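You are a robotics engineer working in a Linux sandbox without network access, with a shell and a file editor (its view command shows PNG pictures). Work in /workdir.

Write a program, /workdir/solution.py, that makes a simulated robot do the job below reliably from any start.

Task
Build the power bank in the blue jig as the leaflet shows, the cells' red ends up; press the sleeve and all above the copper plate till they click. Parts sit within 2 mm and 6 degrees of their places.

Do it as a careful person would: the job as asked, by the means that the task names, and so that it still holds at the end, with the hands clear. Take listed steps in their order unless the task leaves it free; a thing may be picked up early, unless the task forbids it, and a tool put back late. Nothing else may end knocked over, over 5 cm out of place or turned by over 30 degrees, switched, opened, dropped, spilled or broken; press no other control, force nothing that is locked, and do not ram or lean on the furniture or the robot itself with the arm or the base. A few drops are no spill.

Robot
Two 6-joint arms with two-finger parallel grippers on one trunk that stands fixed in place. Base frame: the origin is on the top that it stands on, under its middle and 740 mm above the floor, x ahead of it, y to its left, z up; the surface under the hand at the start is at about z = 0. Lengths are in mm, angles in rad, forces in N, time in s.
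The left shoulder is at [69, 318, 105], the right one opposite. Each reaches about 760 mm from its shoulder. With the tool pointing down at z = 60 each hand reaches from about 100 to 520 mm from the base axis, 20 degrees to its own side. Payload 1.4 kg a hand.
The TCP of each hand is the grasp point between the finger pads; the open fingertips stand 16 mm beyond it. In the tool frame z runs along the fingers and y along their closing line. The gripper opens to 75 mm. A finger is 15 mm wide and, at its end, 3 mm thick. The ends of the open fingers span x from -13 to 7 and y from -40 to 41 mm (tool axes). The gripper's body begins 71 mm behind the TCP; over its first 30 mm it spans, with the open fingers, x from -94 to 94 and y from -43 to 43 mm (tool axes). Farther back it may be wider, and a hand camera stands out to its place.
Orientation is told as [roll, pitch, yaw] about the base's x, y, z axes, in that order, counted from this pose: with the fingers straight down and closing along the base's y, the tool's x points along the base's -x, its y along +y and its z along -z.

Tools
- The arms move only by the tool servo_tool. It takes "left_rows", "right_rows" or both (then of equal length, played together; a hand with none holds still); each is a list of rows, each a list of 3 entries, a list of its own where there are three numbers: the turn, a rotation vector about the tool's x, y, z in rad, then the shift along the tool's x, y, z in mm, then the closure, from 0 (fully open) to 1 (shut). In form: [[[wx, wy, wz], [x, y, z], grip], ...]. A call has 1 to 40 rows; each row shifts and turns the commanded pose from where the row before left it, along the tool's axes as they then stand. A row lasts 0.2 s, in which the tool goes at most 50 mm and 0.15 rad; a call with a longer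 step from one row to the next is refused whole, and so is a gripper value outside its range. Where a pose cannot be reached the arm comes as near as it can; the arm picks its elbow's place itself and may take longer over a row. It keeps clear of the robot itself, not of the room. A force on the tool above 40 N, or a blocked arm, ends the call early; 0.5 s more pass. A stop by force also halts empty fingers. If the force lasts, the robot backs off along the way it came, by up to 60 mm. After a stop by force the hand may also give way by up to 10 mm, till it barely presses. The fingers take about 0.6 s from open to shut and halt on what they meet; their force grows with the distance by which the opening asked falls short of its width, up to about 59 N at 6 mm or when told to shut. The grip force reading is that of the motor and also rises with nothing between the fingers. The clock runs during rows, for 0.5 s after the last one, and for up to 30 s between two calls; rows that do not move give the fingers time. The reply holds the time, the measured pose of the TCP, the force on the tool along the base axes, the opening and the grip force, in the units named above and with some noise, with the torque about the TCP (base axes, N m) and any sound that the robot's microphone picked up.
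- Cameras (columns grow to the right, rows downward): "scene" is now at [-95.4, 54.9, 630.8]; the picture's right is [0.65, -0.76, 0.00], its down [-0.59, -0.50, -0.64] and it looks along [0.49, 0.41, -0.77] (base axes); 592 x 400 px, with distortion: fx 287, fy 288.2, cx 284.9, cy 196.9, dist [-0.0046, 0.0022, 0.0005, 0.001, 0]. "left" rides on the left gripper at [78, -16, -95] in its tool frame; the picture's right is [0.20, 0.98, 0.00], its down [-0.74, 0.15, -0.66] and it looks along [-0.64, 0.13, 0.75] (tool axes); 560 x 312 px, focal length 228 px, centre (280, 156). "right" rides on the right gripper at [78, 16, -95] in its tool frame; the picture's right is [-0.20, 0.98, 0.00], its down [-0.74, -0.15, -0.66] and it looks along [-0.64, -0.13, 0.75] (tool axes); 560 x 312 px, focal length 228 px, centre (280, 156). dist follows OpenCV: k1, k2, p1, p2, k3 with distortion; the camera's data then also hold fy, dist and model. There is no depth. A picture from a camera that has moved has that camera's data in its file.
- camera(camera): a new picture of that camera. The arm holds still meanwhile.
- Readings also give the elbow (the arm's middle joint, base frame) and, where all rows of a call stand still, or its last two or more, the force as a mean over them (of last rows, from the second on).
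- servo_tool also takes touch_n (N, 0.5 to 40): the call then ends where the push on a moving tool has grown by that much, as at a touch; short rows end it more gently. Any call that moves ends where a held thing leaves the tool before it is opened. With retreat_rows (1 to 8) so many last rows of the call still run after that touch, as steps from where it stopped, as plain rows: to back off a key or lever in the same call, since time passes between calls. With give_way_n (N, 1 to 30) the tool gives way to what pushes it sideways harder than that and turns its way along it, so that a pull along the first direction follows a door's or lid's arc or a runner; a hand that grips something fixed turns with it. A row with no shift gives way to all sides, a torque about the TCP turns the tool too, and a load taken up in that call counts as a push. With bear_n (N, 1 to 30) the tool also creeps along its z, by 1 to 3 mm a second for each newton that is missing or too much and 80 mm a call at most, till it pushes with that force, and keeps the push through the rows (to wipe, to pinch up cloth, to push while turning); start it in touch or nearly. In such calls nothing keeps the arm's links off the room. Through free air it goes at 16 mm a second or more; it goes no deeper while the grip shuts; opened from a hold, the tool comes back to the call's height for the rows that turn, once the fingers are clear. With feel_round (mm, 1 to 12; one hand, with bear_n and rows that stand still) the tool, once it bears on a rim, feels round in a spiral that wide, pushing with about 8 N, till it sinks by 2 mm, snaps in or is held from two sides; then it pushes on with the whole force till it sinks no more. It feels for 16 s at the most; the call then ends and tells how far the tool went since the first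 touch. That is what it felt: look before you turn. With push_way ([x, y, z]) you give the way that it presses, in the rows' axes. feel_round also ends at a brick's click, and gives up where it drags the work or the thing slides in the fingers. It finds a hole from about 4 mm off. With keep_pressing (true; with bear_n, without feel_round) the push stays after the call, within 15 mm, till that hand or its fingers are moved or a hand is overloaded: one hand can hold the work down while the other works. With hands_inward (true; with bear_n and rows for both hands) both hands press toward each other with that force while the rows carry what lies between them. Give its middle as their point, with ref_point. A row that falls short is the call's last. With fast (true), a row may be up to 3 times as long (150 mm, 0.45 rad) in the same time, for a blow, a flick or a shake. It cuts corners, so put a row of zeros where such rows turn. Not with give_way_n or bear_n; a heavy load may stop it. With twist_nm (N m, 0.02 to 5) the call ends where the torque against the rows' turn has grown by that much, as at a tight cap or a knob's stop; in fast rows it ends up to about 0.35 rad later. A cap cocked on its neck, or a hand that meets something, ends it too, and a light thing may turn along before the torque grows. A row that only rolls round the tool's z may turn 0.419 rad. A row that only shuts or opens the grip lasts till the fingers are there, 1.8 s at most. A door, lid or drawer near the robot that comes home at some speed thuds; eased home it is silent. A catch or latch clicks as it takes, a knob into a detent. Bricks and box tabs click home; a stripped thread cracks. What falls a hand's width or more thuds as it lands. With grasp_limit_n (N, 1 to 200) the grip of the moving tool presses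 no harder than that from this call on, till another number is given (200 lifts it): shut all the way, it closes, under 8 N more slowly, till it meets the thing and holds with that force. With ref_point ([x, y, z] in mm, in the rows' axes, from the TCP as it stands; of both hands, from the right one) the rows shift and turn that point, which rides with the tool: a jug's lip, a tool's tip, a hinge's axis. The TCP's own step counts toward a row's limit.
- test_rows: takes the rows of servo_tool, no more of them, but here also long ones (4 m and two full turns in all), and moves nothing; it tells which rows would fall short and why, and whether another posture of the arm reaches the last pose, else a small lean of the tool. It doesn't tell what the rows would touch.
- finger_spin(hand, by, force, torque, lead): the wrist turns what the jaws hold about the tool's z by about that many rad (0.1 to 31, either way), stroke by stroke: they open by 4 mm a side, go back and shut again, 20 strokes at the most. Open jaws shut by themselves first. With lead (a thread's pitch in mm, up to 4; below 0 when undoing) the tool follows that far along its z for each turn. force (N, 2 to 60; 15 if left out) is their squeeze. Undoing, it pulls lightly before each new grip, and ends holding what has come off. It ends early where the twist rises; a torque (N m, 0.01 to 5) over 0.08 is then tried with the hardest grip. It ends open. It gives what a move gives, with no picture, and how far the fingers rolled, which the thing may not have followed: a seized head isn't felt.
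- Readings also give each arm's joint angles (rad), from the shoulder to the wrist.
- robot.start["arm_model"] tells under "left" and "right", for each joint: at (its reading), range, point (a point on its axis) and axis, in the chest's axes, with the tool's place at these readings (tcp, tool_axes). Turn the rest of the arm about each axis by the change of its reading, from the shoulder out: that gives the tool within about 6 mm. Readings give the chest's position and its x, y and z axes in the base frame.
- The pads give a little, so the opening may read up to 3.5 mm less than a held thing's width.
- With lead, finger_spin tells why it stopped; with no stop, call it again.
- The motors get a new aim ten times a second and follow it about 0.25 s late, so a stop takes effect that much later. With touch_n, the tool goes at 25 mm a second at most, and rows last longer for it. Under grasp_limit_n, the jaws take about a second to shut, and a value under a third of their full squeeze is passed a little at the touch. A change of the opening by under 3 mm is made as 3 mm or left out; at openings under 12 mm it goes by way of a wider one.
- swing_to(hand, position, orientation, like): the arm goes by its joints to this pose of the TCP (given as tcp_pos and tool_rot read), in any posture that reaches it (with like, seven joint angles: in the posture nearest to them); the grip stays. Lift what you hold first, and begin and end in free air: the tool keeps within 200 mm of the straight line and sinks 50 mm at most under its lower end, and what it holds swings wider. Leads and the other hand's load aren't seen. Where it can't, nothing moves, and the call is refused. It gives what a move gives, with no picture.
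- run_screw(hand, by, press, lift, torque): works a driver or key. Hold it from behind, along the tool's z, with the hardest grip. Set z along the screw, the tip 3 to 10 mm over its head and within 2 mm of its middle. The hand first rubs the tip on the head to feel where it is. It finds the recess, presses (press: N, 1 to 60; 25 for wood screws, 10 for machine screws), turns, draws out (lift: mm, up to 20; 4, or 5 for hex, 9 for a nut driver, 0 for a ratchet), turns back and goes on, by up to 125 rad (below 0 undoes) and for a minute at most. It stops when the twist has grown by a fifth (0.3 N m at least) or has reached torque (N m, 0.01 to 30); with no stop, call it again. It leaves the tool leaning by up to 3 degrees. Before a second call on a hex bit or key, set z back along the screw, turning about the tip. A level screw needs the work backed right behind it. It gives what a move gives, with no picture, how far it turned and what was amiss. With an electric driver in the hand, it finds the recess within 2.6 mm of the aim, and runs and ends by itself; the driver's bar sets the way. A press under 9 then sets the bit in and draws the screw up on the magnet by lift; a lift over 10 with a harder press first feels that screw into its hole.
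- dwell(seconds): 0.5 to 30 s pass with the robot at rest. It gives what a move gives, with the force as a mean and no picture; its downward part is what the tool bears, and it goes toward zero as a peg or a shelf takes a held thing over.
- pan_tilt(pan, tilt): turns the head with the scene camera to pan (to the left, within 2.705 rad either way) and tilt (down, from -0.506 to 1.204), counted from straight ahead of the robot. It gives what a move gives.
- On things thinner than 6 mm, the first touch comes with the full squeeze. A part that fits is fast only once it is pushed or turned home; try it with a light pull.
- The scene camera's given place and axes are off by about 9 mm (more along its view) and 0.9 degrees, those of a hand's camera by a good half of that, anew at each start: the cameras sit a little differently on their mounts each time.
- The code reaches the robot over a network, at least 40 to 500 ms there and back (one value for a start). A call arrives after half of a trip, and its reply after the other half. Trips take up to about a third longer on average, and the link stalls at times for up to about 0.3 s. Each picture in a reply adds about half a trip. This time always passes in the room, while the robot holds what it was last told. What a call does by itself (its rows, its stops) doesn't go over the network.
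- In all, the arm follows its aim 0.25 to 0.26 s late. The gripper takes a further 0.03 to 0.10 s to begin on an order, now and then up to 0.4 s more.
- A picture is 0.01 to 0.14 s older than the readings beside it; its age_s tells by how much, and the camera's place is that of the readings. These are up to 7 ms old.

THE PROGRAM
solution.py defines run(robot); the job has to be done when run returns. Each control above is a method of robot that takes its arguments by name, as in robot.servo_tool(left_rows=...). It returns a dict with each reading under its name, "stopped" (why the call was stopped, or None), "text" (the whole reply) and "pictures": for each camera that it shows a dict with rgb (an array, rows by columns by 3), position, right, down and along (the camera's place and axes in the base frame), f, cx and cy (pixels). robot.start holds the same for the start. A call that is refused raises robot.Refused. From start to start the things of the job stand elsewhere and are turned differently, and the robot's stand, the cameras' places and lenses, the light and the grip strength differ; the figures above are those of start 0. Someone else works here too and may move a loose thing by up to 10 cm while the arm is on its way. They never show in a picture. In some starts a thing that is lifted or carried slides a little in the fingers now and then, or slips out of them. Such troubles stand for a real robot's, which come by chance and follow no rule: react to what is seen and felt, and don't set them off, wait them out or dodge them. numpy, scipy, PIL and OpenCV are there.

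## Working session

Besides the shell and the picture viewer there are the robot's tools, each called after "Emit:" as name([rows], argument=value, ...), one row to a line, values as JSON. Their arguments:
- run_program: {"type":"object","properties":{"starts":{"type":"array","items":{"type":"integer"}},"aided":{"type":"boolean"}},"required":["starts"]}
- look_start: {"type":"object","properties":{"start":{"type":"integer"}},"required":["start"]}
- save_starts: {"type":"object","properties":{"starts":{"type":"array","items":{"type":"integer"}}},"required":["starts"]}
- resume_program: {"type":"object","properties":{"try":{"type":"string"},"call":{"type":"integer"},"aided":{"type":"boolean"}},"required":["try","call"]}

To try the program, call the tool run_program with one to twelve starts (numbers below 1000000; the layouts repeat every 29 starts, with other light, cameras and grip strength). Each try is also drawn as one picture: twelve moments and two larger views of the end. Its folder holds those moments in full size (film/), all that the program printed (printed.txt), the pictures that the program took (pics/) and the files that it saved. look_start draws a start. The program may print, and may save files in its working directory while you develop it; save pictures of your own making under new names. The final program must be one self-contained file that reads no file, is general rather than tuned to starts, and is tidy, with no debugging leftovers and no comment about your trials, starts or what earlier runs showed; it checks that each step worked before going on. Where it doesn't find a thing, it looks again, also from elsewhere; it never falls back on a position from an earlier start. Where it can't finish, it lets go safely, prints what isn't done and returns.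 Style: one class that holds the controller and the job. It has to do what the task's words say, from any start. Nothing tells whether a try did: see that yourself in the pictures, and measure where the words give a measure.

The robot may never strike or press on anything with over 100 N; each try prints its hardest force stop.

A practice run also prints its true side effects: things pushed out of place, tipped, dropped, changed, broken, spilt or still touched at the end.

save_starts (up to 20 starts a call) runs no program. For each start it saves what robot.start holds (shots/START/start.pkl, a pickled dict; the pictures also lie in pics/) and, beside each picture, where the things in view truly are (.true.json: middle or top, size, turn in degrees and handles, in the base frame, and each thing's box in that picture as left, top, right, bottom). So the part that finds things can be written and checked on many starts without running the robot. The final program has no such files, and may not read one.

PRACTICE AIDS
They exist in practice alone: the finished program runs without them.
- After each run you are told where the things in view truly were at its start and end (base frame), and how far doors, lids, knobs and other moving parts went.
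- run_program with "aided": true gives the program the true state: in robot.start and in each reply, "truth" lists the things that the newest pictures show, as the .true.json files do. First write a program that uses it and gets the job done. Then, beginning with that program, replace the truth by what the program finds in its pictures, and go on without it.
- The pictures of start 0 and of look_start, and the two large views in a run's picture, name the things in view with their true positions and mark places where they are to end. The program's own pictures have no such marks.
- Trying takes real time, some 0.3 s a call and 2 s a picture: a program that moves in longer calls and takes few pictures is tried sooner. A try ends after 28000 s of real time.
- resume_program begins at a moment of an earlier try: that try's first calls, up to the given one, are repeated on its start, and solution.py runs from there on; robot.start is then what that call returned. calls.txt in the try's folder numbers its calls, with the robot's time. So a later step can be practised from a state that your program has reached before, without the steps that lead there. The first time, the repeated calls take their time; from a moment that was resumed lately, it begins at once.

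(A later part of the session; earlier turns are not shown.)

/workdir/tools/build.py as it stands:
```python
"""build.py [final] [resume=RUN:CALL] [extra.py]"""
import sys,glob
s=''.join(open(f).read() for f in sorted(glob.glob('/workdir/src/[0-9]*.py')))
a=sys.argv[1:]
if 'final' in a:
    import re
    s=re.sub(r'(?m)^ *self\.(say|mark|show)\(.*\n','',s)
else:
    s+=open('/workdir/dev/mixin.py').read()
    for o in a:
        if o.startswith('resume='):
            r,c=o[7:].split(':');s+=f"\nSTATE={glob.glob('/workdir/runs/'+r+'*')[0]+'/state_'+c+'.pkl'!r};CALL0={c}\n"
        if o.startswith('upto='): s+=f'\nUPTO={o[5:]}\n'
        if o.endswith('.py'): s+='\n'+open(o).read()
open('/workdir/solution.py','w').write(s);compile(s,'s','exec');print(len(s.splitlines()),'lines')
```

```bash
cd /workdir && cat src/50_hands.py
```

```text
    # ------------------------------------------------------------------ picking

    def over(self, arm, tool, height=0.0):
        """The readings that have the hand over a pose, with all of it above a height and every loose thing; or None."""
        joints = self.reach(arm, tool, 0.0)
        return None if joints is None else self.climb(arm, joints, max(height, CRUISE + 6))[-1]

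    def hover(self, arm, tool, height=0.0):
        joints = self.over(arm, tool, height)
        return joints is not None and self.travel(arm, joints)

    def sink(self, arm, tool):
        """Takes the tool down to a pose, along the way on which it would climb from there."""
        joints = self.reach(arm, tool, 0.0)
        if joints is None:
            return False
        path = self.climb(arm, joints, self.lowest(arm, arm.goal) - 6)
        return self.follow(arm, self.line(arm.goal, path[-1])[1:-1:3] + path[::-1])

    def rise(self, arm, height=CRUISE + 6):
        """Lifts the hand straight up, gently at first, till it is above a height."""
        path = self.climb(arm, arm.joints, height)
        return len(path) < 2 or self.follow(arm, [path[0] * (1 - k) + path[1] * k for k in (0.2, 0.5)] + path[1:])

    def height_over(self, arm, tool):
        return self.tool_at(arm, arm.joints)[2, 3] - tool[2, 3]

    def land(self, arm, tool, tolerance):
        """Brings the tool down on a pose, again from above if it comes to rest too far off; whether it got there."""
        lead = np.zeros(3)
        for attempt in range(5):
            if attempt:
                self.glide(arm, pose(lead + Z * 5) @ tool, 4)
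            moved = self.glide(arm, pose(lead) @ tool, 4)
            miss = gap(tool, self.tool_at(arm, arm.joints))[3:]
            self.say("  land", miss)
            if not moved or miss[2] > 5 or (np.abs(miss @ tool[:3, :3]) < tolerance).all():
                break
            lead = np.clip(lead - 0.4 * miss, -1.5, 1.5)
        return miss[2] < 4.5 and norm(miss[:2]) < 4

    def level_of(self, name, place):
        """The height of the level on which a part in this pose would rest."""
        middle = Z * self.models[name].top / 2
        return carry(place, middle)[2] - carry(self.rested(name, place, 0), middle)[2]

    def settled(self, view, name, place, level=None):
        """A fitted pose, moved along its line of sight till it rests: on the table unless it is clearly higher."""
        own = self.level_of(name, place)
        if level is None:
            level = own if own > 2.2 or not self.small(name) and own > -3.5 else np.clip(own, -1.0, 1.5)
        ray = carry(place, Z * self.models[name].top / 2) - view.pose[:3, 3]
        return pose(ray * (level - own) / ray[2]) @ raised(self.rested(name, place, 0), own)

    def support(self, points):
        """The height of the table, or of what may bear a small part, under each point."""
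        heights = np.zeros(len(points))
        for thing in self.things:
            if thing.name in BEARERS:
                model = self.models[thing.name]
                own = self.height_at(model, model.heights, carry(inverse(thing.pose), points))
                heights = np.maximum(heights, (own > 0) * (own + thing.pose[2, 3]))
        return heights

    def room_under(self, arm, tool):
        """How far the bare hand can sink from a pose before it meets the table or what may bear a small part."""
        joints = self.reach(arm, tool, 0.0)
        if joints is None:
            return np.inf
        balls = self.balls_of(arm, joints, arm.opening)
        return (balls[:, 2] - balls[:, 3] - self.support(balls[:, :3])).min()

    def ground(self, arm, views, thing, place, tool):
        """The pose of a part too small for a picture to tell its distance, by feeling for what it rests on."""
        name, drop = thing.name, self.room_under(arm, tool)
        if drop > 14 or self.reach(arm, raised(tool, -drop - 3), 0.0) is None or not self.glide(arm, raised(tool, 9), 7):
            return place
        error = self.touch(arm, raised(tool, -drop), 0) + 0.3
        self.relax(arm)
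        self.say("  ground", drop, error, self.level_of(name, place))
        if not -4.2 < error < 5.5:
            return place
        found, half = self.agree(views, thing, place), Z * self.models[name].top / 2
        floors = error + np.r_[0, self.support(carry(place, [half]))] - self.level_of(name, found.pose)
        rise, slope = floors[np.abs(floors).argmin()], np.r_[np.cross(found.pose[:3, :3] @ half, Z), Z]
        moved = nudge(found.pose, found.doubt @ slope * rise / (slope @ found.doubt @ slope + 0.8 ** 2))
        grounded = raised(self.rested(name, moved, 0), self.level_of(name, found.pose) + rise)
        self.say("  grounded", rise, gap(place, grounded) * [57, 57, 57, 1, 1, 1])
        return grounded

    def agree(self, views, thing, place):
        """The pose near a given one that best explains several views of a part, with its mean quality."""
        parts, doubt, qualities = [(thing.name, np.eye(4))], spread(2, 15, 3, 2), []
        for view in views + views[:1]:
            others = self.before(view, parts, place, self.around(thing), 10)
            found = self.grade(view, parts, self.fit(view, parts, place, doubt, others), others)
            place, doubt = found.pose, found.doubt + spread(0.2, 1, 0.7, 0.5)
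            qualities.append(found.quality)
        return Record(name=thing.name, pose=place, doubt=found.doubt, quality=np.mean(qualities[-len(views):]))

    def put_right(self, thing, place):
        self.forget(thing, 0)
        self.add(thing.name, place, *self.unrest(thing.name))

    def stands_so(self, views, thing):
        """Whether views from two sides bear out how a round part rests; its record is put right in any case."""
        name, axis, point = thing.name, thing.pose[:3, 2], self.middle(thing) * (1, 1, 0)
        places = [thing.pose, flat(*point)] + [self.swapped(name, flat(*point))] * (name in MARKS)
        guesses = [(place, 0) for place in places + self.fallen(name, point, np.arctan2(axis[1], axis[0]))]
        known, self.things = self.things, [other for other in self.things if other is not thing]
        places = [self.settled(view, name, found.pose) for view in views for found in self.best_fits(view, name, guesses, 12)]
        fits = [self.agree(views, thing, place) for place in [thing.pose] + places]
        self.things = known
        for found in fits:
            if found.pose[:3, 2] @ axis < -0.5:
                found.pose = self.swapped(name, found.pose)
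        best = max(fits, key=lambda found: found.quality + (0.03 if views[1:] else 0.15) * (found.pose[:3, 2] @ axis > 0.93))
        self.say("  stands", [(round(float(r.quality), 2), round(float(r.pose[:3, 2] @ axis), 1)) for r in fits])
        if best.quality < self.models[name].fair:
            return True
        if name in MARKS and self.wrong_end(views, name, best.pose):
            best.pose = self.swapped(name, best.pose)
        if best.pose[:3, 2] @ axis > 0.93:
            thing.pose = pose(self.middle(best) - self.middle(thing)) @ thing.pose
            return True
        self.say("  RIVAL")
        self.put_right(thing, self.settled(views[-1], name, best.pose))
        return False

    def faces_so(self, view, thing):
        """Whether a view bears out which way round a part stands that fits one way only; else its record is put right."""
        place, parts, about = self.sight(view, thing).pose, [(thing.name, np.eye(4))], flat(0, 0, 0, np.pi)
        own, other = (self.fit(view, parts, way, spread(0.5, 1, 1, 1)).score for way in (place, place @ about))
        self.say("  faces", own, other)
        if other > own + 0.04:
            self.put_right(thing, thing.pose @ about)
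        return thing in self.things

    def spot(self, view, thing):
        """The resting pose of a loose part as a view shows it; None, and the part is forgotten, if it is gone."""
        found, name = self.sight(view, thing), thing.name
        self.say("  spot", name, found.quality, found.share, gap(thing.pose, found.pose) * [57, 57, 57, 1, 1, 1])
        self.show(view, [found], "spot " + name)
        if found.quality > self.models[name].fair or found.score > (0.28 if self.small(name) else 0.55):
            return self.settled(view, name, found.pose)
        if found.share < 0.3:
            return self.at_rest(thing)
        self.say("  GONE", name)
        self.forget(thing)
        return None

    def at_rest(self, thing):
        return self.rested(thing.name, thing.pose, self.level_of(thing.name, thing.pose))

    def forget(self, thing, worth=1.0):
        """Drops a part that is not where it was, and makes the table round that place worth a look."""
        if thing in self.things:
            self.things.remove(thing)
        thing.proof, self.views = -1, []
        self.interest += worth * np.exp(-(norm(self.table[:, :2] - thing.pose[:2, 3]) / 110) ** 2)

    def suspect(self, thing):
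        """Drops a part that could not be taken; where that has happened twice, its like is no longer believed in."""
        self.suspects.append(thing)
        self.forget(thing)

    def approach(self, plan):
        """Brings the open fingers round a part, by pictures from above and from close by; its pose, or None."""
        arm, grasp, thing = plan.arm, plan.grasp, plan.thing
        spin, tool = inverse(self.at_rest(thing)) @ plan.pick.place, plan.pick.place @ grasp.tool
        self.use(arm)
        self.set_fingers(arm, plan.pick.opening)
        restless = not PARTS[thing.name].turns and (thing.name != "cell" or self.lying(thing))
        over = self.over(arm, tool)
        views = [self.look(arm)] if over is not None and restless and self.go_round(arm, thing, over) else []
        if not self.hover(arm, tool):
            self.say("  NOWAY")
            return None
        views.insert(0, self.look(arm))
        self.scan(views[0], thing if restless else None)
        for height in (22, 0):
            if thing not in self.things:
                self.say("  GONE")
                return self.forget(thing)
            if restless:
                views = [view for view in views if self.seen_edges(view, [(thing.name, np.eye(4))], thing.pose).share > 0.7] or views
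            if restless and not self.stands_so(views, thing) or PARTS[thing.name].turns == 1 and not self.faces_so(views[0], thing):
                return None
            place = self.spot(views[0], thing)
            if place is None:
                return None
            tool = place @ spin @ grasp.tool
            if self.reach(arm, tool, 0.0) is None or self.clearance(arm, tool, plan.pick.opening, self.obstacles(arm, [thing]), (3, 10, 25, 55)) < -1:
                self.say("  BLOCKED")
                return None
            if height and self.height_over(arm, tool) > 45:
                if not self.sink(arm, raised(tool, height)):
                    return None
                views.insert(0, self.look(arm))
        if restless:
            place = self.ground(arm, views, thing, place, tool)
            tool = place @ spin @ grasp.tool
        elif thing.name == "cell" and all(self.wrong_end([view], "cell", place) for view in views):
            self.say("  UPENDED")
            self.put_right(thing, self.swapped("cell", place))
            return None
        tolerance = (1.5, 1.5, 0.7 if PARTS[thing.name].level else 1.2)
        return place @ spin if self.glide(arm, raised(tool, 5 if restless else 9), 7) and self.land(arm, tool, tolerance) else None

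    def pick(self, plan):
        """Takes a part into the hand and lifts it; False if it is not held."""
        arm, grasp, thing = plan.arm, plan.grasp, plan.thing
        plan.origin = self.approach(plan)
        if plan.origin is not None:
            self.set_fingers(arm, 0, grasp_limit_n=GRIP)
        if plan.origin is None or not -4.5 < arm.opening - grasp.width < 2:
            self.say("  MISSED", thing.name, arm.opening)
            self.failures.append((arm.name, plan.pick.place @ grasp.tool))
            if plan.origin is not None:
                self.dropped.add(thing.name)
                self.suspect(thing)
            self.set_fingers(arm, plan.pick.opening)
            self.rise(arm)
            return False
        held, planned = inverse(self.tool_at(arm, arm.joints)) @ plan.origin, inverse(grasp.tool)
        arm.held = thing.name, pose(np.where(Y, planned[:3, 3], held[:3, 3]), planned[:3, :3])
        arm.taken, arm.width = arm.held[1], arm.opening
        self.things.remove(thing)
        self.views = []
        self.rise(arm)
        return self.holds(arm)

    def holds(self, arm):
        """Whether the hand still has its part; if not, the table under it is to be searched."""
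        if arm.held and arm.opening < arm.width - 3:
            self.say("  LOST", arm.held[0])
            self.forget(Record(pose=self.tool_at(arm, arm.joints)))
            self.dropped.add(arm.held[0])
            arm.held = None
            self.mark("lost")
        return arm.held is not None

    def sight_load(self, view, arm):
        """Measures how the held part sits in the hand; far from how it was taken only on clear evidence."""
        name, start = arm.held[0], view.tool @ pose(TIP)
        parts, axes = [(name, pose(-TIP) @ arm.taken)], np.kron(np.eye(2), view.tool[:3, :3])
        small = self.small(name)
        tilts = (0.5, 0.5) if small else (min(1.5, 30 / abs(PARTS[name].tip)), 8)
        narrow, wide = (axes @ np.diag(np.r_[np.radians([0.6, tilt, 0.6]), shift, 0.6, depth] ** 2) @ axes.T
                        for tilt, shift, depth in zip(tilts, (1.2, 1.2 if small else 6), (0.8, 6)))
        self.mask_fingers(view, 1)
        offers = self.search(view, parts, start, 6 if small else 12, 0.15 * (not small), axes=view.tool[:3, [2, 0, 1]])
        fits = [self.fit(view, parts, start, narrow, widths=(3, 2, 1, 0.6))]
        fits += [self.fit(view, parts, start, narrow, first=first) for _, first in offers if not small]
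        found = max(fits, key=lambda fit: fit.score - norm(gap(start, fit.pose)[3:]) ** 2 / max(fit.count, 1))
        slid = max((self.fit(view, parts, start, wide, first=first) for _, first in offers), key=lambda fit: fit.score, default=found)
        self.say("  load", name, found.score, found.count, gap(pose(TIP), inverse(view.tool) @ found.pose) * [57, 57, 57, 1, 1, 1], "wide", slid.score, slid.count, gap(pose(TIP), inverse(view.tool) @ slid.pose) * [57, 57, 57, 1, 1, 1])
        if slid.score > found.score + 0.1 + 3 / max(slid.count, 1):
            self.say("  SLID")
            found, arm.taken = slid, inverse(view.tool) @ slid.pose @ parts[0][1]
        arm.held = name, inverse(view.tool) @ found.pose @ parts[0][1]
        return found

    # ------------------------------------------------------------------ pressing

    def give(self, arm):
        """By how much the commands must lead the soft joints for the load or the fingertips to press down with 1 N."""
< truncated 35 characters >rue_chain(arm, arm.joints)
        return np.cross(ways, carry(tool, arm.held[1][:3, 3] if arm.held else TIP) - points) @ -Z / STIFFNESS

    def bear(self, arm, tool, shifts, forces=LIGHT):
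        """Leads the tool through some shifts from a pose while it presses straight down."""
        give, path = self.give(arm), [self.reach(arm, pose(shift) @ tool, 0.0) for shift in shifts]
        path = [joints + give * force for joints, force in zip(path, np.broadcast_to(forces, len(path))) if joints is not None]
        return bool(path) and self.follow(arm, path, free=False)

    def touch(self, arm, tool, height):
        """Comes down to a height over a pose and bears lightly there; the height that it sinks to, if it can."""
        moved = self.bear(arm, tool, np.outer(height + np.array([3, 3, 1, 0, 0, 0]), Z), np.array([0, 0, 0, 0.4, 1, 1]) * LIGHT)
        return self.height_over(arm, tool) if moved else np.inf

    def dab(self, arm, tool, offset):
        """Touches the rim of a seat, then its middle by one picture after another, till the load sinks in; its height."""
        rim, drift = PARTS[arm.held[0]].entry, np.zeros(3)
        levels = [self.touch(arm, pose((2, 2, 0)) @ tool, rim + 0.5)]
        while len(levels) <= DABS and np.median(levels) - 1.2 < levels[-1] < rim + 4 and self.holds(arm):
            shift = (gap(tool, self.aim(arm, offset))[3:] + self.chance.normal(0, 0.3, 3)) * (1, 1, 0)
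            levels.append(self.touch(arm, pose(shift - drift) @ tool, np.median(levels) + 0.3))
            drift += 0.4 * gap(pose(shift) @ tool, self.tool_at(arm, arm.joints))[3:] * (1, 1, 0)
            self.say("    dab", shift[:2], gap(tool, self.tool_at(arm, arm.joints))[3:] - [0, 0, rim])
        return levels[-1]

    def relax(self, arm):
        return self.follow(arm, list(np.linspace(arm.goal, arm.joints, 3)[1:]), free=False)

    def press(self, arm, most=np.inf):
        """Pushes straight down, harder and harder till something clicks; whether it did."""
        heard, rest = self.clicks, arm.joints
        for force in PUSHES:
            goal = arm.joints + self.give(arm) * force
            moved = self.follow(arm, [(arm.goal + goal) / 2, goal, goal], free=False)
            self.say("    press", force, gap(self.tool_at(arm, rest), self.tool_at(arm, arm.joints))[3:], self.robot.log[-1][2][arm.name + "_force"], self.clicks - heard)
            if not moved or self.clicks > heard or force >= most:
                break
        self.follow(arm, list(np.linspace(arm.goal, rest, 4)[1:]), free=False)
        return self.clicks > heard

    @staticmethod
    def spiral(radii, height):
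        """Shifts along a level spiral that takes one turn from each radius to the next."""
        turns = np.arange(1, 8 * len(radii) - 7) / 8
        radius = np.interp(turns, np.arange(len(radii)), radii)
        return np.c_[radius * np.cos(2 * np.pi * turns), radius * np.sin(2 * np.pi * turns), np.full(len(turns), height)]

    def rub(self, arm, tool, rim, level):
        """Rubs the load round on the rim of its seat, which it touches at some level, till it has clearly sunk in."""
        for radii in RUBS:
            on_rim = max(rim - 2.5, level - 2) < self.height_over(arm, tool) < rim + 4
            if not on_rim or not self.bear(arm, tool, self.spiral(radii, level + 0.3)):
                break
            self.say("    rub", radii[-1], gap(tool, self.tool_at(arm, arm.joints))[2:] * [57, 1, 1, 1] - [0, 0, 0, rim])

    def let_go(self, arm, opening):
        """Opens the fingers on a part that no longer bears; returns its name and pose."""
        self.relax(arm)
        name, place = arm.held[0], self.tool_at(arm, arm.joints) @ arm.held[1]
        self.set_fingers(arm, opening)
        arm.held = None
        return name, place

    def put_down(self, arm, place, opening):
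        """Sets the held part down at a pose and enters it there; False if it could not be done."""
        if not self.hover(arm, place @ inverse(arm.held[1])) or not self.holds(arm):
            self.say("  NOWAY")
            self.failures.append((arm.name, place @ inverse(arm.held[1])))
            return False
        view = self.look(arm)
        load = self.sight_load(view, arm)
        self.show(view, [load], "put")
        tool, level = place @ inverse(arm.held[1]), np.inf
        tool = raised(tool, max(-self.room_under(arm, tool), 0))
        if self.sink(arm, raised(tool, 9)) and self.holds(arm):
            level = self.touch(arm, tool, 0.5)
            level = self.touch(arm, tool, level - 1) if level < -2 else level
        self.say("  put", level)
        if level > 11 or not self.holds(arm):
            self.failures.append((arm.name, tool))
            self.rise(arm)
            return False
        name, actual = self.let_go(arm, opening)
        self.add(name, self.rested(name, actual, place[2, 3] * (place[2, 3] > 12 and place[2, 2] > 0.5)), *self.unrest(name))
        self.views = []
        self.rise(arm)
        return True

    def set_aside(self, plan):
        """Frees the hand of a part that did not get to its place: where it came from, else on a free spot."""
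        arm, origin = plan.arm, plan.origin
        if not self.holds(arm) or self.put_down(arm, origin, plan.pick.opening):
            return
        rest = pose(-self.middle(Record(name=plan.thing.name, pose=origin)) * (1, 1, 0) - Z * self.level_of(plan.thing.name, origin)) @ origin
        places = [(cost, flat(*point, 0, k * np.pi / 6) @ rest) for cost, point in self.free_spots(plan.thing) for k in range(12)]
        for _ in range(3):
            put = self.best_put(arm, plan.grasp, places, self.obstacles(arm), 15, 0, PLAN_LIMIT)
            if put.cost == np.inf or not self.holds(arm) or self.put_down(arm, put.place, put.opening):
                break
        self.release(arm)

    def release(self, arm):
        """Lowers a part that is still in the hand as far as it can go, right there, and lets go of it."""
        if self.holds(arm):
            self.say("  ABANDON")
            tool, boxes = self.tool_at(arm, arm.joints), self.obstacles(arm)
            while (lower := self.reach(arm, raised(tool, -2), 0.0)) is not None and self.room(arm, lower, boxes) > 0:
                tool = raised(tool, -2)
            self.glide(arm, tool, 6)
            self.dropped.add(arm.held[0])
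            self.forget(Record(pose=self.let_go(arm, arm.opening + 12)[1]))
            self.rise(arm)

    # ------------------------------------------------------------------ seating

    def sight_stack(self, view, others):
        """The jig's pose as a view shows it by the parts on it, which have some play."""
        back = inverse(self.jig.pose)
        parts = [(part.name, back @ part.pose) for part in self.stack]
        others = others + self.before(view, parts, self.jig.pose, [(other.name, other.pose) for other in self.loose()], 5)
        whole = self.fit(view, parts, self.jig.pose, self.doubt_in(view, self.jig) + spread(0.1, 0.3, 0.7, 0.3), others, widths=(3, 2, 1, 0.6))
        own = self.fit(view, parts[1:] or parts, whole.pose, spread(0.1, 0.6, 0.8, 0.3), others)
        self.say("  stack", whole.score, whole.count, gap(self.jig.pose, whole.pose) * [57, 57, 57, 1, 1, 1], own.score, own.count, gap(whole.pose, own.pose)[2:] * [57, 1, 1, 1])
        return own

    def aim(self, arm, offset):
        """The tool's pose that puts the held part at an offset from the jig, by a new picture."""
        view = self.look(arm)
        load = self.sight_load(view, arm)
        stack = self.sight_stack(view, [(arm.held[0], view.tool @ arm.held[1])])
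        self.show(view, [load, stack], "aim " + arm.held[0])
        return stack.pose @ offset @ inverse(arm.held[1])

    def confined(self, arm, tool, offset):
        """Whether a picture shows the held part over its seat while the hand tugs it sideways."""
        level, way = self.height_over(arm, tool) + 0.3, unit(tool[:3, 0] * 0.6 + tool[:3, 1]) * (1, 1, 0)
        self.bear(arm, tool, [way * shift + Z * level for shift in (3, 6, 9, 9)], 0.7 * LIGHT)
        miss = gap(self.aim(arm, offset), self.tool_at(arm, arm.joints))[3:]
        self.say("  tug", miss)
        self.bear(arm, tool, [way * shift + Z * level for shift in (4, 0)])
        return norm(miss[:2]) < 3

    def reseat_load(self, arm, height):
        """Corrects a small load's place by a felt height, along the line of sight, on which a picture tells little."""
        tool = self.tool_at(arm, arm.joints)
        ray = arm.taken[:3, 3] - arm.mount[:3, 3]
        arm.taken = pose(-ray * np.clip(height, -7, 7) / (tool[2, :3] @ ray)) @ arm.taken

    def insert(self, arm, tool, offset, width, dabbing):
        """One attempt to bring the held part home from just over its seat; whether it worked."""
        name, part, heard = arm.held[0], PARTS[arm.held[0]], self.clicks
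        stop = min(self.stop_over(arm, tool, width, self.obstacles(arm)), part.entry - 1.5)
        level = self.dab(arm, tool, offset) if dabbing else self.touch(arm, tool, part.entry + 0.5)
        self.say("    touch", gap(tool, self.tool_at(arm, arm.joints))[2:] * [57, 1, 1, 1] - [0, 0, 0, part.entry])
        self.rub(arm, tool, part.entry, level)
        for force in (1, 1.5, 2.5) if part.entry - stop > 4.5 else ():
            level = self.height_over(arm, tool)
            if not stop + 1.5 < level < part.entry - 1.2:
                break
            depths = np.linspace(level, stop + 2 * (stop > 7), int((level - stop) / 5) + 2)
            self.bear(arm, tool, np.vstack([np.outer(depths, Z), self.spiral((4, 0), depths[-1])]), force * LIGHT)
        level = self.height_over(arm, tool)
        self.say("  down", stop, level)
        if not self.holds(arm):
            return False
        if self.small(name):
            if self.clicks == heard and not (level < part.entry + 4 and self.press(arm, 24)):
                self.reseat_load(arm, (level - part.entry) * (not -1.5 - 2 * (name == "button") < level - part.entry < 1.5))
            return self.clicks > heard
        if level > part.entry + 4:
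            return False
        if part.click and name != "port cover":
            return self.clicks > heard or self.press(arm)
        if name in ("cell", "copper plate"):
            return level < 0.6 * part.entry
        return self.confined(arm, tool, offset)

    def work_in(self, plan, offset):
        """Brings the held part from above the stack into its seat, in several attempts; whether it is there."""
        arm, name = plan.arm, plan.thing.name
        part, tool = PARTS[name], self.aim(arm, offset)
        aside = self.jig.pose[:3, :3] @ (2, np.copysign(3, offset[1, 3]), 0) * (name == "cell")
        if aside.any():
            self.glide(arm, pose(aside + Z * self.height_over(arm, tool)) @ tool)
        self.sink(arm, pose(aside + Z * (part.entry + 6)) @ tool)
        for number, yaw in enumerate(YAW_TRIALS if part.turns else (0, 0, 0)):
            if not self.holds(arm):
                break
            turned = offset @ flat(0, 0, 0, yaw)
            tool = self.aim(arm, turned)
            self.mark("aimed " + name)
            if self.insert(arm, tool, turned, plan.grasp.width, number % 2):
                return True
            self.say("  AGAIN", name)
            self.relax(arm)
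            self.glide(arm, raised(tool, max(self.height_over(arm, tool), part.entry) + 7), 4)
        return False

    def push_cover(self, arm, tool):
        """Presses the port cover home with shut fingers: it is too low to be pressed while it is held."""
        top = raised(tool, self.models["port cover"].top - PARTS["port cover"].tip)
        self.set_fingers(arm, 0)
        self.sink(arm, raised(top, 9))
        for _ in range(2):
            if self.touch(arm, top, 2) < 8 and self.press(arm):
                break
        self.rise(arm, self.stack_top() + 20)
        self.set_fingers(arm, 40)

    def seat(self, plan, seat):
        """Brings the held part to its seat, presses it if it is to click, and lets go; False if it is not there."""
        arm, name, heard = plan.arm, plan.thing.name, self.clicks
        part, offset = PARTS[name], inverse(self.jig.pose) @ seat
        if not self.hover(arm, raised(seat @ inverse(arm.held[1]), part.entry + 6), self.stack_top() + 18) or not self.holds(arm):
            self.say("  NOWAY")
            self.failures.append((arm.name, seat @ plan.grasp.tool))
            return False
        home, tool = self.work_in(plan, offset), self.tool_at(arm, arm.joints)
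        if not home and self.holds(arm):
            plan.refused = True
            self.rise(arm, self.stack_top() + 12)
            return False
        if home:
            self.let_go(arm, plan.put.opening)
        thing = self.add(name, seat, built=True)
        self.rise(arm, max(self.stack_top(), seat[2, 3] + self.models[name].top) + 12)
        miss = self.check(arm, thing, 0 if home else self.models[name].fair)
        if name == "port cover" and home and self.in_place(miss) and self.clicks == heard:
            self.push_cover(arm, tool)
            miss = self.check(arm, thing, 0)
        if self.in_place(miss) and (self.clicks > heard or not part.click):
            self.stack.append(thing)
            return True
        self.say("  NOT SEATED", name, miss)
        self.forget(thing)
        if miss is not None:
            self.add(name, flat(*nudge(seat, miss)[:3, 3], yaw_of(nudge(seat, miss))), *self.unrest(name))
        return False

    @staticmethod
    def in_place(miss):
        return miss is not None and norm(miss[:2]) < 0.13 and norm(miss[3:5]) < 3.5 and -4 < miss[5] < 5.5

    def check(self, arm, thing, least):
        """How far a part that has left the hand is from its seat, by up to three views; None if none shows it."""
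        parts, miss = [(thing.name, np.eye(4))], None
        for number in range(3):
            if number and not self.go_round(arm, thing, arm.joints):
                break
            view = self.look(arm)
            moved = self.sight_stack(view, [(thing.name, thing.pose)]).pose @ inverse(self.jig.pose)
            others, seat = [(part.name, moved @ part.pose) for part in self.stack], moved @ thing.pose
            near = self.grade(view, parts, self.fit(view, parts, seat, spread(2, 2, 1, 3), others, widths=(3, 2, 1, 0.6)), others)
            far = self.locate(view, parts, seat, spread(4, 4, 4, 4), 9, 0.08 * (not self.small(thing.name)), others)
            found = far if far.score > near.score + 0.2 else near
            self.say("  check", found.score, found.quality, found.count, gap(seat, found.pose) * [57, 57, 57, 1, 1, 1], far.score)
            self.show(view, [found], "check " + thing.name)
            if found.score > 0.25 and found.quality >= least:
                miss = gap(seat, found.pose)
                if self.in_place(miss):
                    break
        return miss
```

```bash
cd /workdir && cat src/60_job.py src/90_run.py; cat src/05_shapes.py | tail -75
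```

```text
    # ------------------------------------------------------------------ the job

    def at_hand(self, name):
        """The loose parts of a kind, the nearest to the jig first; they are searched for if none is known."""
        if not any(thing.proof >= SURE for thing in self.loose(name)):
            self.explore([name])
        if not self.loose(name) and self.suspects:
            while self.suspects:
                self.forget(self.suspects.pop())
            self.explore([name])
        things = [thing for thing in self.loose(name) if thing.proof >= SURE] or self.loose(name)
        return sorted(things, key=lambda thing: norm(self.middle(thing) - self.jig.pose[:3, 3]))

    def shift(self, thing):
        """Stands a part on a free spot from which it can be seated; False if there is no way to."""
        plan = self.plan_standing(thing) or self.plan_laying(thing)
        self.dropped.add(thing.name)
        self.say("SHIFT", thing.name, thing.pose[:3, 3], plan and (plan.arm.name, plan.cost, plan.put.place[:3, 3], plan.put.place[2, 2], plan.grasp.tool[:3, 2]))
        if plan and self.pick(plan) and not self.put_down(plan.arm, plan.put.place, plan.put.opening):
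            self.set_aside(plan)
        return plan is not None

    def riders(self, bearer):
        """The small parts that lie on or in a thing."""
        model = self.models[bearer.name]
        return [thing for thing in self.loose() if self.models[thing.name].radius < 15 and thing is not bearer
                and (np.abs(carry(inverse(bearer.pose), self.middle(thing))[:2]) < model.half + 2).all()]

    def neighbours(self, thing):
        """The loose parts that stand close enough to a part to be in the hand's way, the nearest first."""
        def apart(other):
            return norm(self.middle(other) - self.middle(thing)) - self.models[other.name].radius - self.models[thing.name].radius

        return sorted((other for other in self.loose() if other is not thing and apart(other) < 50), key=apart)

    def turn_button(self):
        """The button's ends look alike but only one of them clicks: if it will not, it counts as upended."""
        self.say("TURN")
        self.button_tried = True
        for thing in self.loose("button"):
            self.put_right(thing, self.swapped("button", thing.pose))

    def crowd(self):
        """The tall loose parts that stand close enough to the jig to be in the hand's way there."""
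        jig = self.boxes([(self.jig.pose, (*self.models["jig"].half, 100), 0)])
        return [thing for thing in self.loose() if self.middle(thing)[2] > 15 and not PARTS[thing.name].level
                and self.measure(jig, carry(thing.pose, self.models[thing.name].skin)).min() < 28]

    def make_way(self, things, seat):
        """Moves one of some parts that cannot go straight to their seat, or what is in the way of that."""
        crowd = self.crowd() if any(self.plan_seating(thing, seat, 0) for thing in things) else []
        if not any(self.shift(thing) for thing in crowd + things + self.neighbours(things[0])):
            for thing in things:
                self.suspect(thing)

    def mount(self, name, hole):
        """Fetches one part and seats it, first moving what is in the way; whether it is done."""
        refusals, lowest = 0, name in ("bottom cap", "spring plate")
        for _ in range(20):
            if lowest:
                self.explore(SMALL, 10)
            things = self.at_hand(name)
            if not things or refusals > 5:
                break
            if lowest and any(self.shift(rider) for rider in self.riders(things[0]) + self.riders(self.jig)):
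                continue
            seat = self.seat_of(name, hole)
            plan = next(filter(None, (self.plan_seating(thing, seat) for thing in things)), None)
            if not plan:
                self.make_way(things, seat)
                continue
            self.say("PLAN", name, plan.arm.name, plan.cost, plan.thing.pose[:3, 3], plan.grasp.tool[:3, 2], plan.pick.opening)
            offset = inverse(self.jig.pose) @ plan.put.place
            if self.pick(plan) and self.seat(plan, self.jig.pose @ offset):
                return True
            self.set_aside(plan)
            refusals += plan.refused
            if plan.refused and name == "button":
                self.turn_button()
        return False

    def build(self):
        """Does the job, step by step, and says what is left if a step cannot be done."""
        steps = [(name, hole) for name in PARTS for hole in (HOLES if name == "cell" else [(0, 0, 0)])]
        try:
            if self.stack or self.survey():
                self.mark("surveyed")
                while len(self.stack) <= len(steps) and self.mount(*steps[len(self.stack) - 1]):
                    self.mark("built " + self.stack[-1].name)
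        finally:
            for arm in self.arms.values():
                self.release(arm)
                self.park(arm)
            undone = [name for name, _ in steps[max(len(self.stack) - 1, 0):]]
            print("Not done: " + ", ".join(undone) if undone else "The power bank is built.")

def run(robot):
    PowerBank(robot).build()
               block("grey", 90.5, 46.5, 0, 65.0, kind="hole")],
    "copper plate": [block("copper", 88.7, 44.7, 0, 1.3, corner=1), block("black", 24.0, 19.9, 1.3, 7.0)]
    + [disc("copper", 5.5, 0, 1.3, x, y, "hole") for x, y in mirrored(21.6, 0)]
    + [disc("steel", 6.9, 1.3, 1.3, x, y, "mark") for x, y in mirrored(32.4, 10.8)]
    + [block("black", 5.4, 20.0, 1.3, 7.0, x, y) for x, y in mirrored(37.8, 0)]
    + [block("black", 2.3, 20.0, 1.3, 9.0, x, y) for x, y in mirrored(42.0, 0)]
    + [block("black", 8.0, 2.3, 1.3, 9.0, x, y) for x, y in mirrored(32.1, 21.5)],
    "board": [block("print", 80, 40, 0, 1.6, corner=2)]
    + [block("steel", size + wall, size + wall, 1.6, 4.0, x, y, kind=kind)
       for size, x, y in ((21.3, -25.1, 0), (14.3, 5.1, 8.1), (11.3, 11.1, -10.0))
       for wall, kind in ((1.7, "solid"), (0, "hole"))]
    + [block("steel", 5.3, 12.8, 1.6, 10.0, 30.7, y) for y in (-8.0, 8.0)]
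    + [block("black", 4.0, 11.5, 10.0, 10.0, 30.7, y, kind="mark") for y in (-8.0, 8.0)],
    "top cap": [block("orange", 100, 56, 0, 25.0, corner=3.8),
                disc("orange", 22.0, 23, 25.0, -25.1, 0, "hole"),
                disc("orange", 14.9, 23, 25.0, 5.1, 8.2, "hole"),
                disc("orange", 11.9, 23, 25.0, 11.1, -9.9, "hole"),
                block("orange", 8.1, 31.2, 23, 25.0, 30.8, 0, kind="hole")],
    "port cover": [block("black", 13.0, 35.0, 5.5, 8.0, corner=3.0), block("black", 7.4, 30.4, 0, 5.5)],
    "indicator": [disc("gloss", 20.0, 0, 12.0), disc("cyan", 15.6, 12.0, 12.0, kind="mark"),
                  disc("glass", 11.2, 12.0, 12.0, kind="mark")],
    "torch": [disc("steel", 13.0, 0, 12.0), disc("yellow", 7.0, 12.0, 12.0, kind="mark")],
    "button": [disc("red", 9.7, 0, 13.6)],
    "rack": [block("wood", 180.0, 88.0, 0, 20.0)]
    + [disc("wood", 20.1, 2, 20.0, x, y, "hole") for x, y in mirrored(23.0, 23.0) + mirrored(69.0, 23.0)],
    "tray": [block("wood", 180.0, 220.0, 0, 8.0)],
    "next tray": [block("wood", 150.0, 220.0, 0, 8.0)],
    "foot": [block("slate", 70.0, 200.0, 0, 3.0, corner=6.0)]
    + [disc("slate", 6.2, 0, 3.0, x, y, "hole") for x, y in mirrored(20, 50) + mirrored(20, 90)],
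    "post": [disc("finger", 84, 0, 400)],
}


def kind_of(turns, level, cues, width, tip, on, seat, entry, click=False):
    """What the job needs to know of a part.

    turns: in how many ways round it fits (0: any); level: the height at which it is kept;
    cues: colour, height and size of the patches that give it away;
    width: across which it is held; tip: the fingertips' height on it;
    on, seat: the part that guides it and its place on that; entry: how deep it is guided."""
    return Record(turns=turns, level=level, cues=cues, width=width, tip=tip, on=on, seat=seat,
                  entry=entry, click=click)


# The parts in the order of the leaflet.
PARTS = {
    "bottom cap": kind_of(2, 0, [("orange", 4, 75)], 56, 1.5, "jig", (0, 0, 12.0), 3.5),
    "spring plate": kind_of(2, 16, [("white", 1, 62)], 45, -1.2, "bottom cap", (0, 0, 2.6), 7.6),
    "cell frame": kind_of(2, 0, [("black", 25, 80)], 45.3, 20, "bottom cap", (0, 0, 3.7), 6.5),
    "cell": kind_of(0, 0, [("red", 65, 9), ("green", 32, 30)], 18.3, 53, "cell frame", (0, 0, 4.0), 34.0),
    "sleeve": kind_of(2, 0, [("grey", 35, 85)], 56, 40, "bottom cap", (0, 0, 6.0), 4.2, True),
    "copper plate": kind_of(2, 16, [("copper", 1, 50)], 44.7, -1.5, "cell frame", (0, 0, 69.4), 5.6),
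    "board": kind_of(1, 16, [("blue", 2, 45)], 40, -2.5, "copper plate", (0, 0, 7.0), 2.4, True),
    "button": kind_of(0, 0, [("red", 7, 12)], 10, 5, "board", (11.1, -10, 1.6), 2.4, True),
    "torch": kind_of(0, 0, [("glint", 12, 10), ("lens", 12, 6)], 13, 4.5, "board", (5.1, 8.1, 1.6), 2.4, True),
    "indicator": kind_of(0, 0, [("cyan", 12, 9), ("black", 7, 18)], 20, 4.5, "board", (-25.1, 0, 1.6), 2.4, True),
    "top cap": kind_of(1, 0, [("orange", 18, 80)], 56, 9, "sleeve", (0, 0, 62.0), 3.6, True),
    "port cover": kind_of(2, 16, [("black", 7, 22)], 13, 4.3, "top cap", (30.8, 0, 19.5), 5.5, True),
}
HOLES = [(x, y, 0) for x in (-32.4, -10.8, 10.8, 32.4) for y in (10.8, -10.8)]  # of the cell frame
BEARERS = ("jig", "bottom cap", "rack", "tray", "foot")  # on which small parts may lie
# How a top's mark differs in its two tones from the rest of the top, and where both lie as shares of the radius.
MARKS = {"torch": ((0, -1), (0.15, 0.35, 0.65), 0.88), "indicator": ((-1, 0), (0.15, 0.35, 0.65), 0.88),
         "cell": ((0.7, 0), (0.5, 0.6, 0.7), 0.15)}
SMALL = ("button", "torch", "indicator")
GRIP = 55
LIGHT = 2.5  # the force with which a part is rubbed on its seat
RUBS = ((2, 6, 8), (8, 9, 8), (8, 7, 6), (6, 5, 4), (4, 2, 0))  # radii of the turns, call by call
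DABS = 8
YAW_TRIALS = np.radians([0, 0, 0.6, -0.6, -1.2, 0.6, 1.2])
PUSHES = (7, 13, 19, 24, 28, 31, 33, 33)
RAISING = {48: 2, 53: 1, 58: 0, 63: 0, 68: 1}  # tilts from a lying part's axis, and what speaks against them
PLAN_LIMIT = 80
```

Emit:
resume_program(try="019_start29", call=494, aided=true)

```text
start 29: the program crashed; ended at 836 s after 0 calls; force stops 0; side effects: none; picture: runs/032_start29/film.png
truly, at the start (base frame, mm): bottom cap middle [365.0, 407.0, 5.0], turned -87.0 degrees; spring plate middle [271.0, 270.0, 18.0], turned -92.0 degrees; cell frame middle [366.0, 498.0, 38.0], turned 179.0 degrees; round cell middle [440.0, 686.0, 33.0], turned 8.0 degrees; round cell middle [390.0, 658.0, 33.0], turned -31.0 degrees; round cell middle [96.0, 573.0, 33.0], turned 85.0 degrees; round cell middle [151.0, 509.0, 33.0], turned -12.0 degrees; round cell middle [399.0, 610.0, 33.0], turned -20.0 degrees; round cell middle [347.0, 594.0, 33.0], turned 9.0 degrees; round cell middle [120.0, 746.0, 33.0], turned 31.0 degrees; copper contact plate middle [349.0, 267.0, 21.0], turned -92.0 degrees; outer sleeve middle [462.0, 578.0, 33.0], turned -82.0 degrees; charging board middle [427.0, 265.0, 21.0], turned -92.0 degrees; charge indicator middle [159.0, 454.0, 6.0], turned 107.0 degrees; torch module middle [491.0, 117.0, 6.0], turned -108.0 degrees; button cap middle [115.0, 164.0, 5.0], turned -119.0 degrees
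truly, at the end (base frame, mm): bottom cap middle [260.0, 410.0, 17.0], turned -90.0 degrees; round cell middle [249.0, 377.0, 52.0], turned -55.0 degrees; copper contact plate middle [261.0, 409.0, 90.0], turned 90.0 degrees; outer sleeve middle [260.0, 410.0, 52.0], turned -89.0 degrees; charging board middle [261.0, 409.0, 97.0], turned -90.0 degrees; charge indicator middle [159.0, 454.0, 6.0], turned 107.0 degrees; torch module middle [491.0, 117.0, 6.0], turned -108.0 degrees; button cap middle [115.0, 164.0, 5.0], turned -119.0 degrees; top cap middle [454.0, 402.0, 13.0], turned -85.0 degrees; port cover middle [423.0, 170.0, 20.0], turned -92.0 degrees; cell holder middle [260.0, 595.0, 10.0], turned -90.0 degrees; circuit parts rest middle [348.0, 232.0, 8.0], turned -92.0 degrees; power bank leaflet middle [621.0, 330.0, 133.0], turned -92.0 degrees; rubber keymat middle [318.0, 32.0, 18.0], turned -90.0 degrees; front housing middle [240.0, -5.0, 20.0], turned -90.0 degrees; housing parts rest middle [320.0, -5.0, 8.0], turned -90.0 degrees
Traceback (most recent call last):
  File "solution.py", line 2484, in run
    job = PowerBank(tap)
  File "solution.py", line 276, in __init__
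    arm.mount = inverse(arm.told) @ self.view_of(name, robot.start["pictures"][name]).told
                                                       ~~~~~~~~~~~~~~~~~~~~~~~^^^^^^
KeyError: 'right'
```

```bash
cd /workdir && python tools/build.py resume=019_start29:494 && cat dev/mixin.py | head -120
```

```text
2495 lines


# ---- dev only
import pickle, time, os, traceback
np.set_printoptions(precision=2, suppress=True, linewidth=200)
def _pack(r):
    if not r.get('pictures'): return r
    return dict(r, pictures={k: dict(p, rgb=None, png=cv2.imencode('.png', np.asarray(p['rgb']))[1]) for k, p in r['pictures'].items()})
class Tap:
    def __init__(s, robot): s.r = robot; s.start = robot.start; s.Refused = robot.Refused; s.log = [('start', {}, robot.start)]; s.n = globals().get('CALL0', 0); s.pic = 0; s.out = open('log.txt', 'w'); print('CALL0=%d' % s.n, file=s.out)
    def __getattr__(s, name):
        def f(**kw):
            if time.time() - T0 > globals().get('WALL', 3400): raise RuntimeError('wall time')
            r = getattr(s.r, name)(**kw); s.n += 1; s.log.append((name, kw, _pack(r)))
            if name == 'camera': s.pic += 1; print('   #%d PIC %d %s' % (s.n, s.pic, kw['camera']), file=s.out, flush=True)
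            if name == 'servo_tool':
                h = 'left' if 'left_rows' in kw else 'right'; o = {k: v for k, v in kw.items() if 'rows' not in k}
                odd = {k: v for k, v in r.items() if not k.startswith(('left_', 'right_', 'chest', 'head', 'text', 'clock', 'pictures', 'stopped', 'truth')) and 'allow a turn' not in k and 'stops so far' not in k}
                if r['stopped'] or odd or o: print('   #%d %s n=%d %s pos %s F %s op %s %s %s' % (s.n, h[0], len(kw[h + '_rows']), o, r[h + '_tcp_pos'], r[h + '_force'], r[h + '_opening'], r['stopped'] or '', odd or ''), file=s.out, flush=True)
            return r
        return f
def _say(self, *a): print(*[round(float(x), 2) if isinstance(x, (float, np.floating)) else x for x in a], file=self.robot.out, flush=True)
PowerBank.say = _say
def _mark(self, tag):
    if tag == 'surveyed' and not globals().get('STATE'): self.blind()
    d = {k: v for k, v in self.__dict__.items() if k not in ('robot', 'models', 'say')}
    for a in self.arms.values():
        if a.last: a.last.maps = {}
    d['views'] = []
PowerBank.mark = _mark
def _show(self, view, fits, title):
    im = (255 * np.clip(view.image / 235, 0, 1) ** .75).astype(np.uint8)[..., ::-1]; sc = 2
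    im = cv2.resize(im, None, fx=sc, fy=sc, interpolation=cv2.INTER_CUBIC)
    for f, col in zip(fits, ((0, 255, 0), (255, 255, 0), (0, 255, 255))):
        for p, w in zip(f.seen.pixels, f.pull) if f.count else ():
            cv2.circle(im, tuple(np.rint(((p + .5) * sc - .5) * 16).astype(int)), 10, col if w > .25 else (255, 0, 255), -1, cv2.LINE_AA, 4)
    im = im[::-1, ::-1].copy(); cv2.putText(im, '%d %s' % (self.robot.n, title), (263, 20), 0, .6, (0, 255, 255))
    os.makedirs('show', exist_ok=True); cv2.imwrite('show/%03d.png' % self.robot.n, im)
PowerBank.show = _show
def _blind(self):
    self.robot.pan_tilt(pan=2.6, tilt=-0.4); self.robot.camera(camera='scene')
PowerBank.blind = _blind
_mount = PowerBank.mount
PowerBank.mount = lambda self, *a: len(self.stack) <= globals().get('UPTO', 99) and _mount(self, *a)
def run(robot):
    global T0
    T0 = time.time(); tap = Tap(robot)
    if globals().get('STATE'): tap.start = pickle.load(open('/workdir/shots/11/start.pkl', 'rb'))
    job = PowerBank(tap)
    try:
        if globals().get('STATE'):
            job.__dict__.update(pickle.load(open(STATE, 'rb')))
            job.skin = job.finger_points()
            for t in job.stack[1:]: t.pose[2, 3] = job.seat_of(t.name)[2, 3]
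        job.build()
    except Exception:
        print(traceback.format_exc()[-250:]); traceback.print_exc(file=tap.out)
    pickle.dump(tap.log, open('log.pkl', 'wb')); job.mark('end')
```

Emit:
resume_program(try="019_start29", call=494, aided=true)

```text
start 29: the program ran to its end; ended at 1155 s after 193 calls; force stops 0; side effects: none; picture: runs/033_start29/film.png
truly, at the start (base frame, mm): bottom cap middle [365.0, 407.0, 5.0], turned -87.0 degrees; spring plate middle [271.0, 270.0, 18.0], turned -92.0 degrees; cell frame middle [366.0, 498.0, 38.0], turned 179.0 degrees; round cell middle [440.0, 686.0, 33.0], turned 8.0 degrees; round cell middle [390.0, 658.0, 33.0], turned -31.0 degrees; round cell middle [96.0, 573.0, 33.0], turned 85.0 degrees; round cell middle [151.0, 509.0, 33.0], turned -12.0 degrees; round cell middle [399.0, 610.0, 33.0], turned -20.0 degrees; round cell middle [347.0, 594.0, 33.0], turned 9.0 degrees; round cell middle [120.0, 746.0, 33.0], turned 31.0 degrees; copper contact plate middle [349.0, 267.0, 21.0], turned -92.0 degrees; outer sleeve middle [462.0, 578.0, 33.0], turned -82.0 degrees; charging board middle [427.0, 265.0, 21.0], turned -92.0 degrees; charge indicator middle [159.0, 454.0, 6.0], turned 107.0 degrees; torch module middle [491.0, 117.0, 6.0], turned -108.0 degrees; button cap middle [115.0, 164.0, 5.0], turned -119.0 degrees
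truly, at the end (base frame, mm): bottom cap middle [260.0, 410.0, 17.0], turned -90.0 degrees; outer sleeve middle [260.0, 410.0, 52.0], turned -89.0 degrees; charging board middle [260.0, 410.0, 97.0], turned -90.0 degrees; charge indicator middle [260.0, 435.0, 100.0], turned 69.0 degrees; torch module middle [268.0, 405.0, 100.0], turned -28.0 degrees; button cap middle [250.0, 399.0, 101.0], turned -113.0 degrees; top cap middle [260.0, 410.0, 94.0], turned -89.0 degrees; port cover middle [260.0, 380.0, 107.0], turned -90.0 degrees
The power bank is built.
```

```bash
cd /workdir && python tools/build.py && cp -r src dev/src_033 && python tools/sum.py 033_start29 | cut -c1-600
```

```text
2493 lines
033_start29 surveyed@494:  | button@548: ex1 SHIFT(butt) Pl rrrrrp snap p c0.82 | torch@585: Pl rrrrrp snap p c0.71 | indicator@621: Pl rrrrrpp snap p c0.41 | top cap@648: Pc rrrrrpp snap p c0.75 | port cover@686: Pc r c0.91 pp snap p c0.93 | end@687:  | cpu 22 wall 454 rss 152 
```

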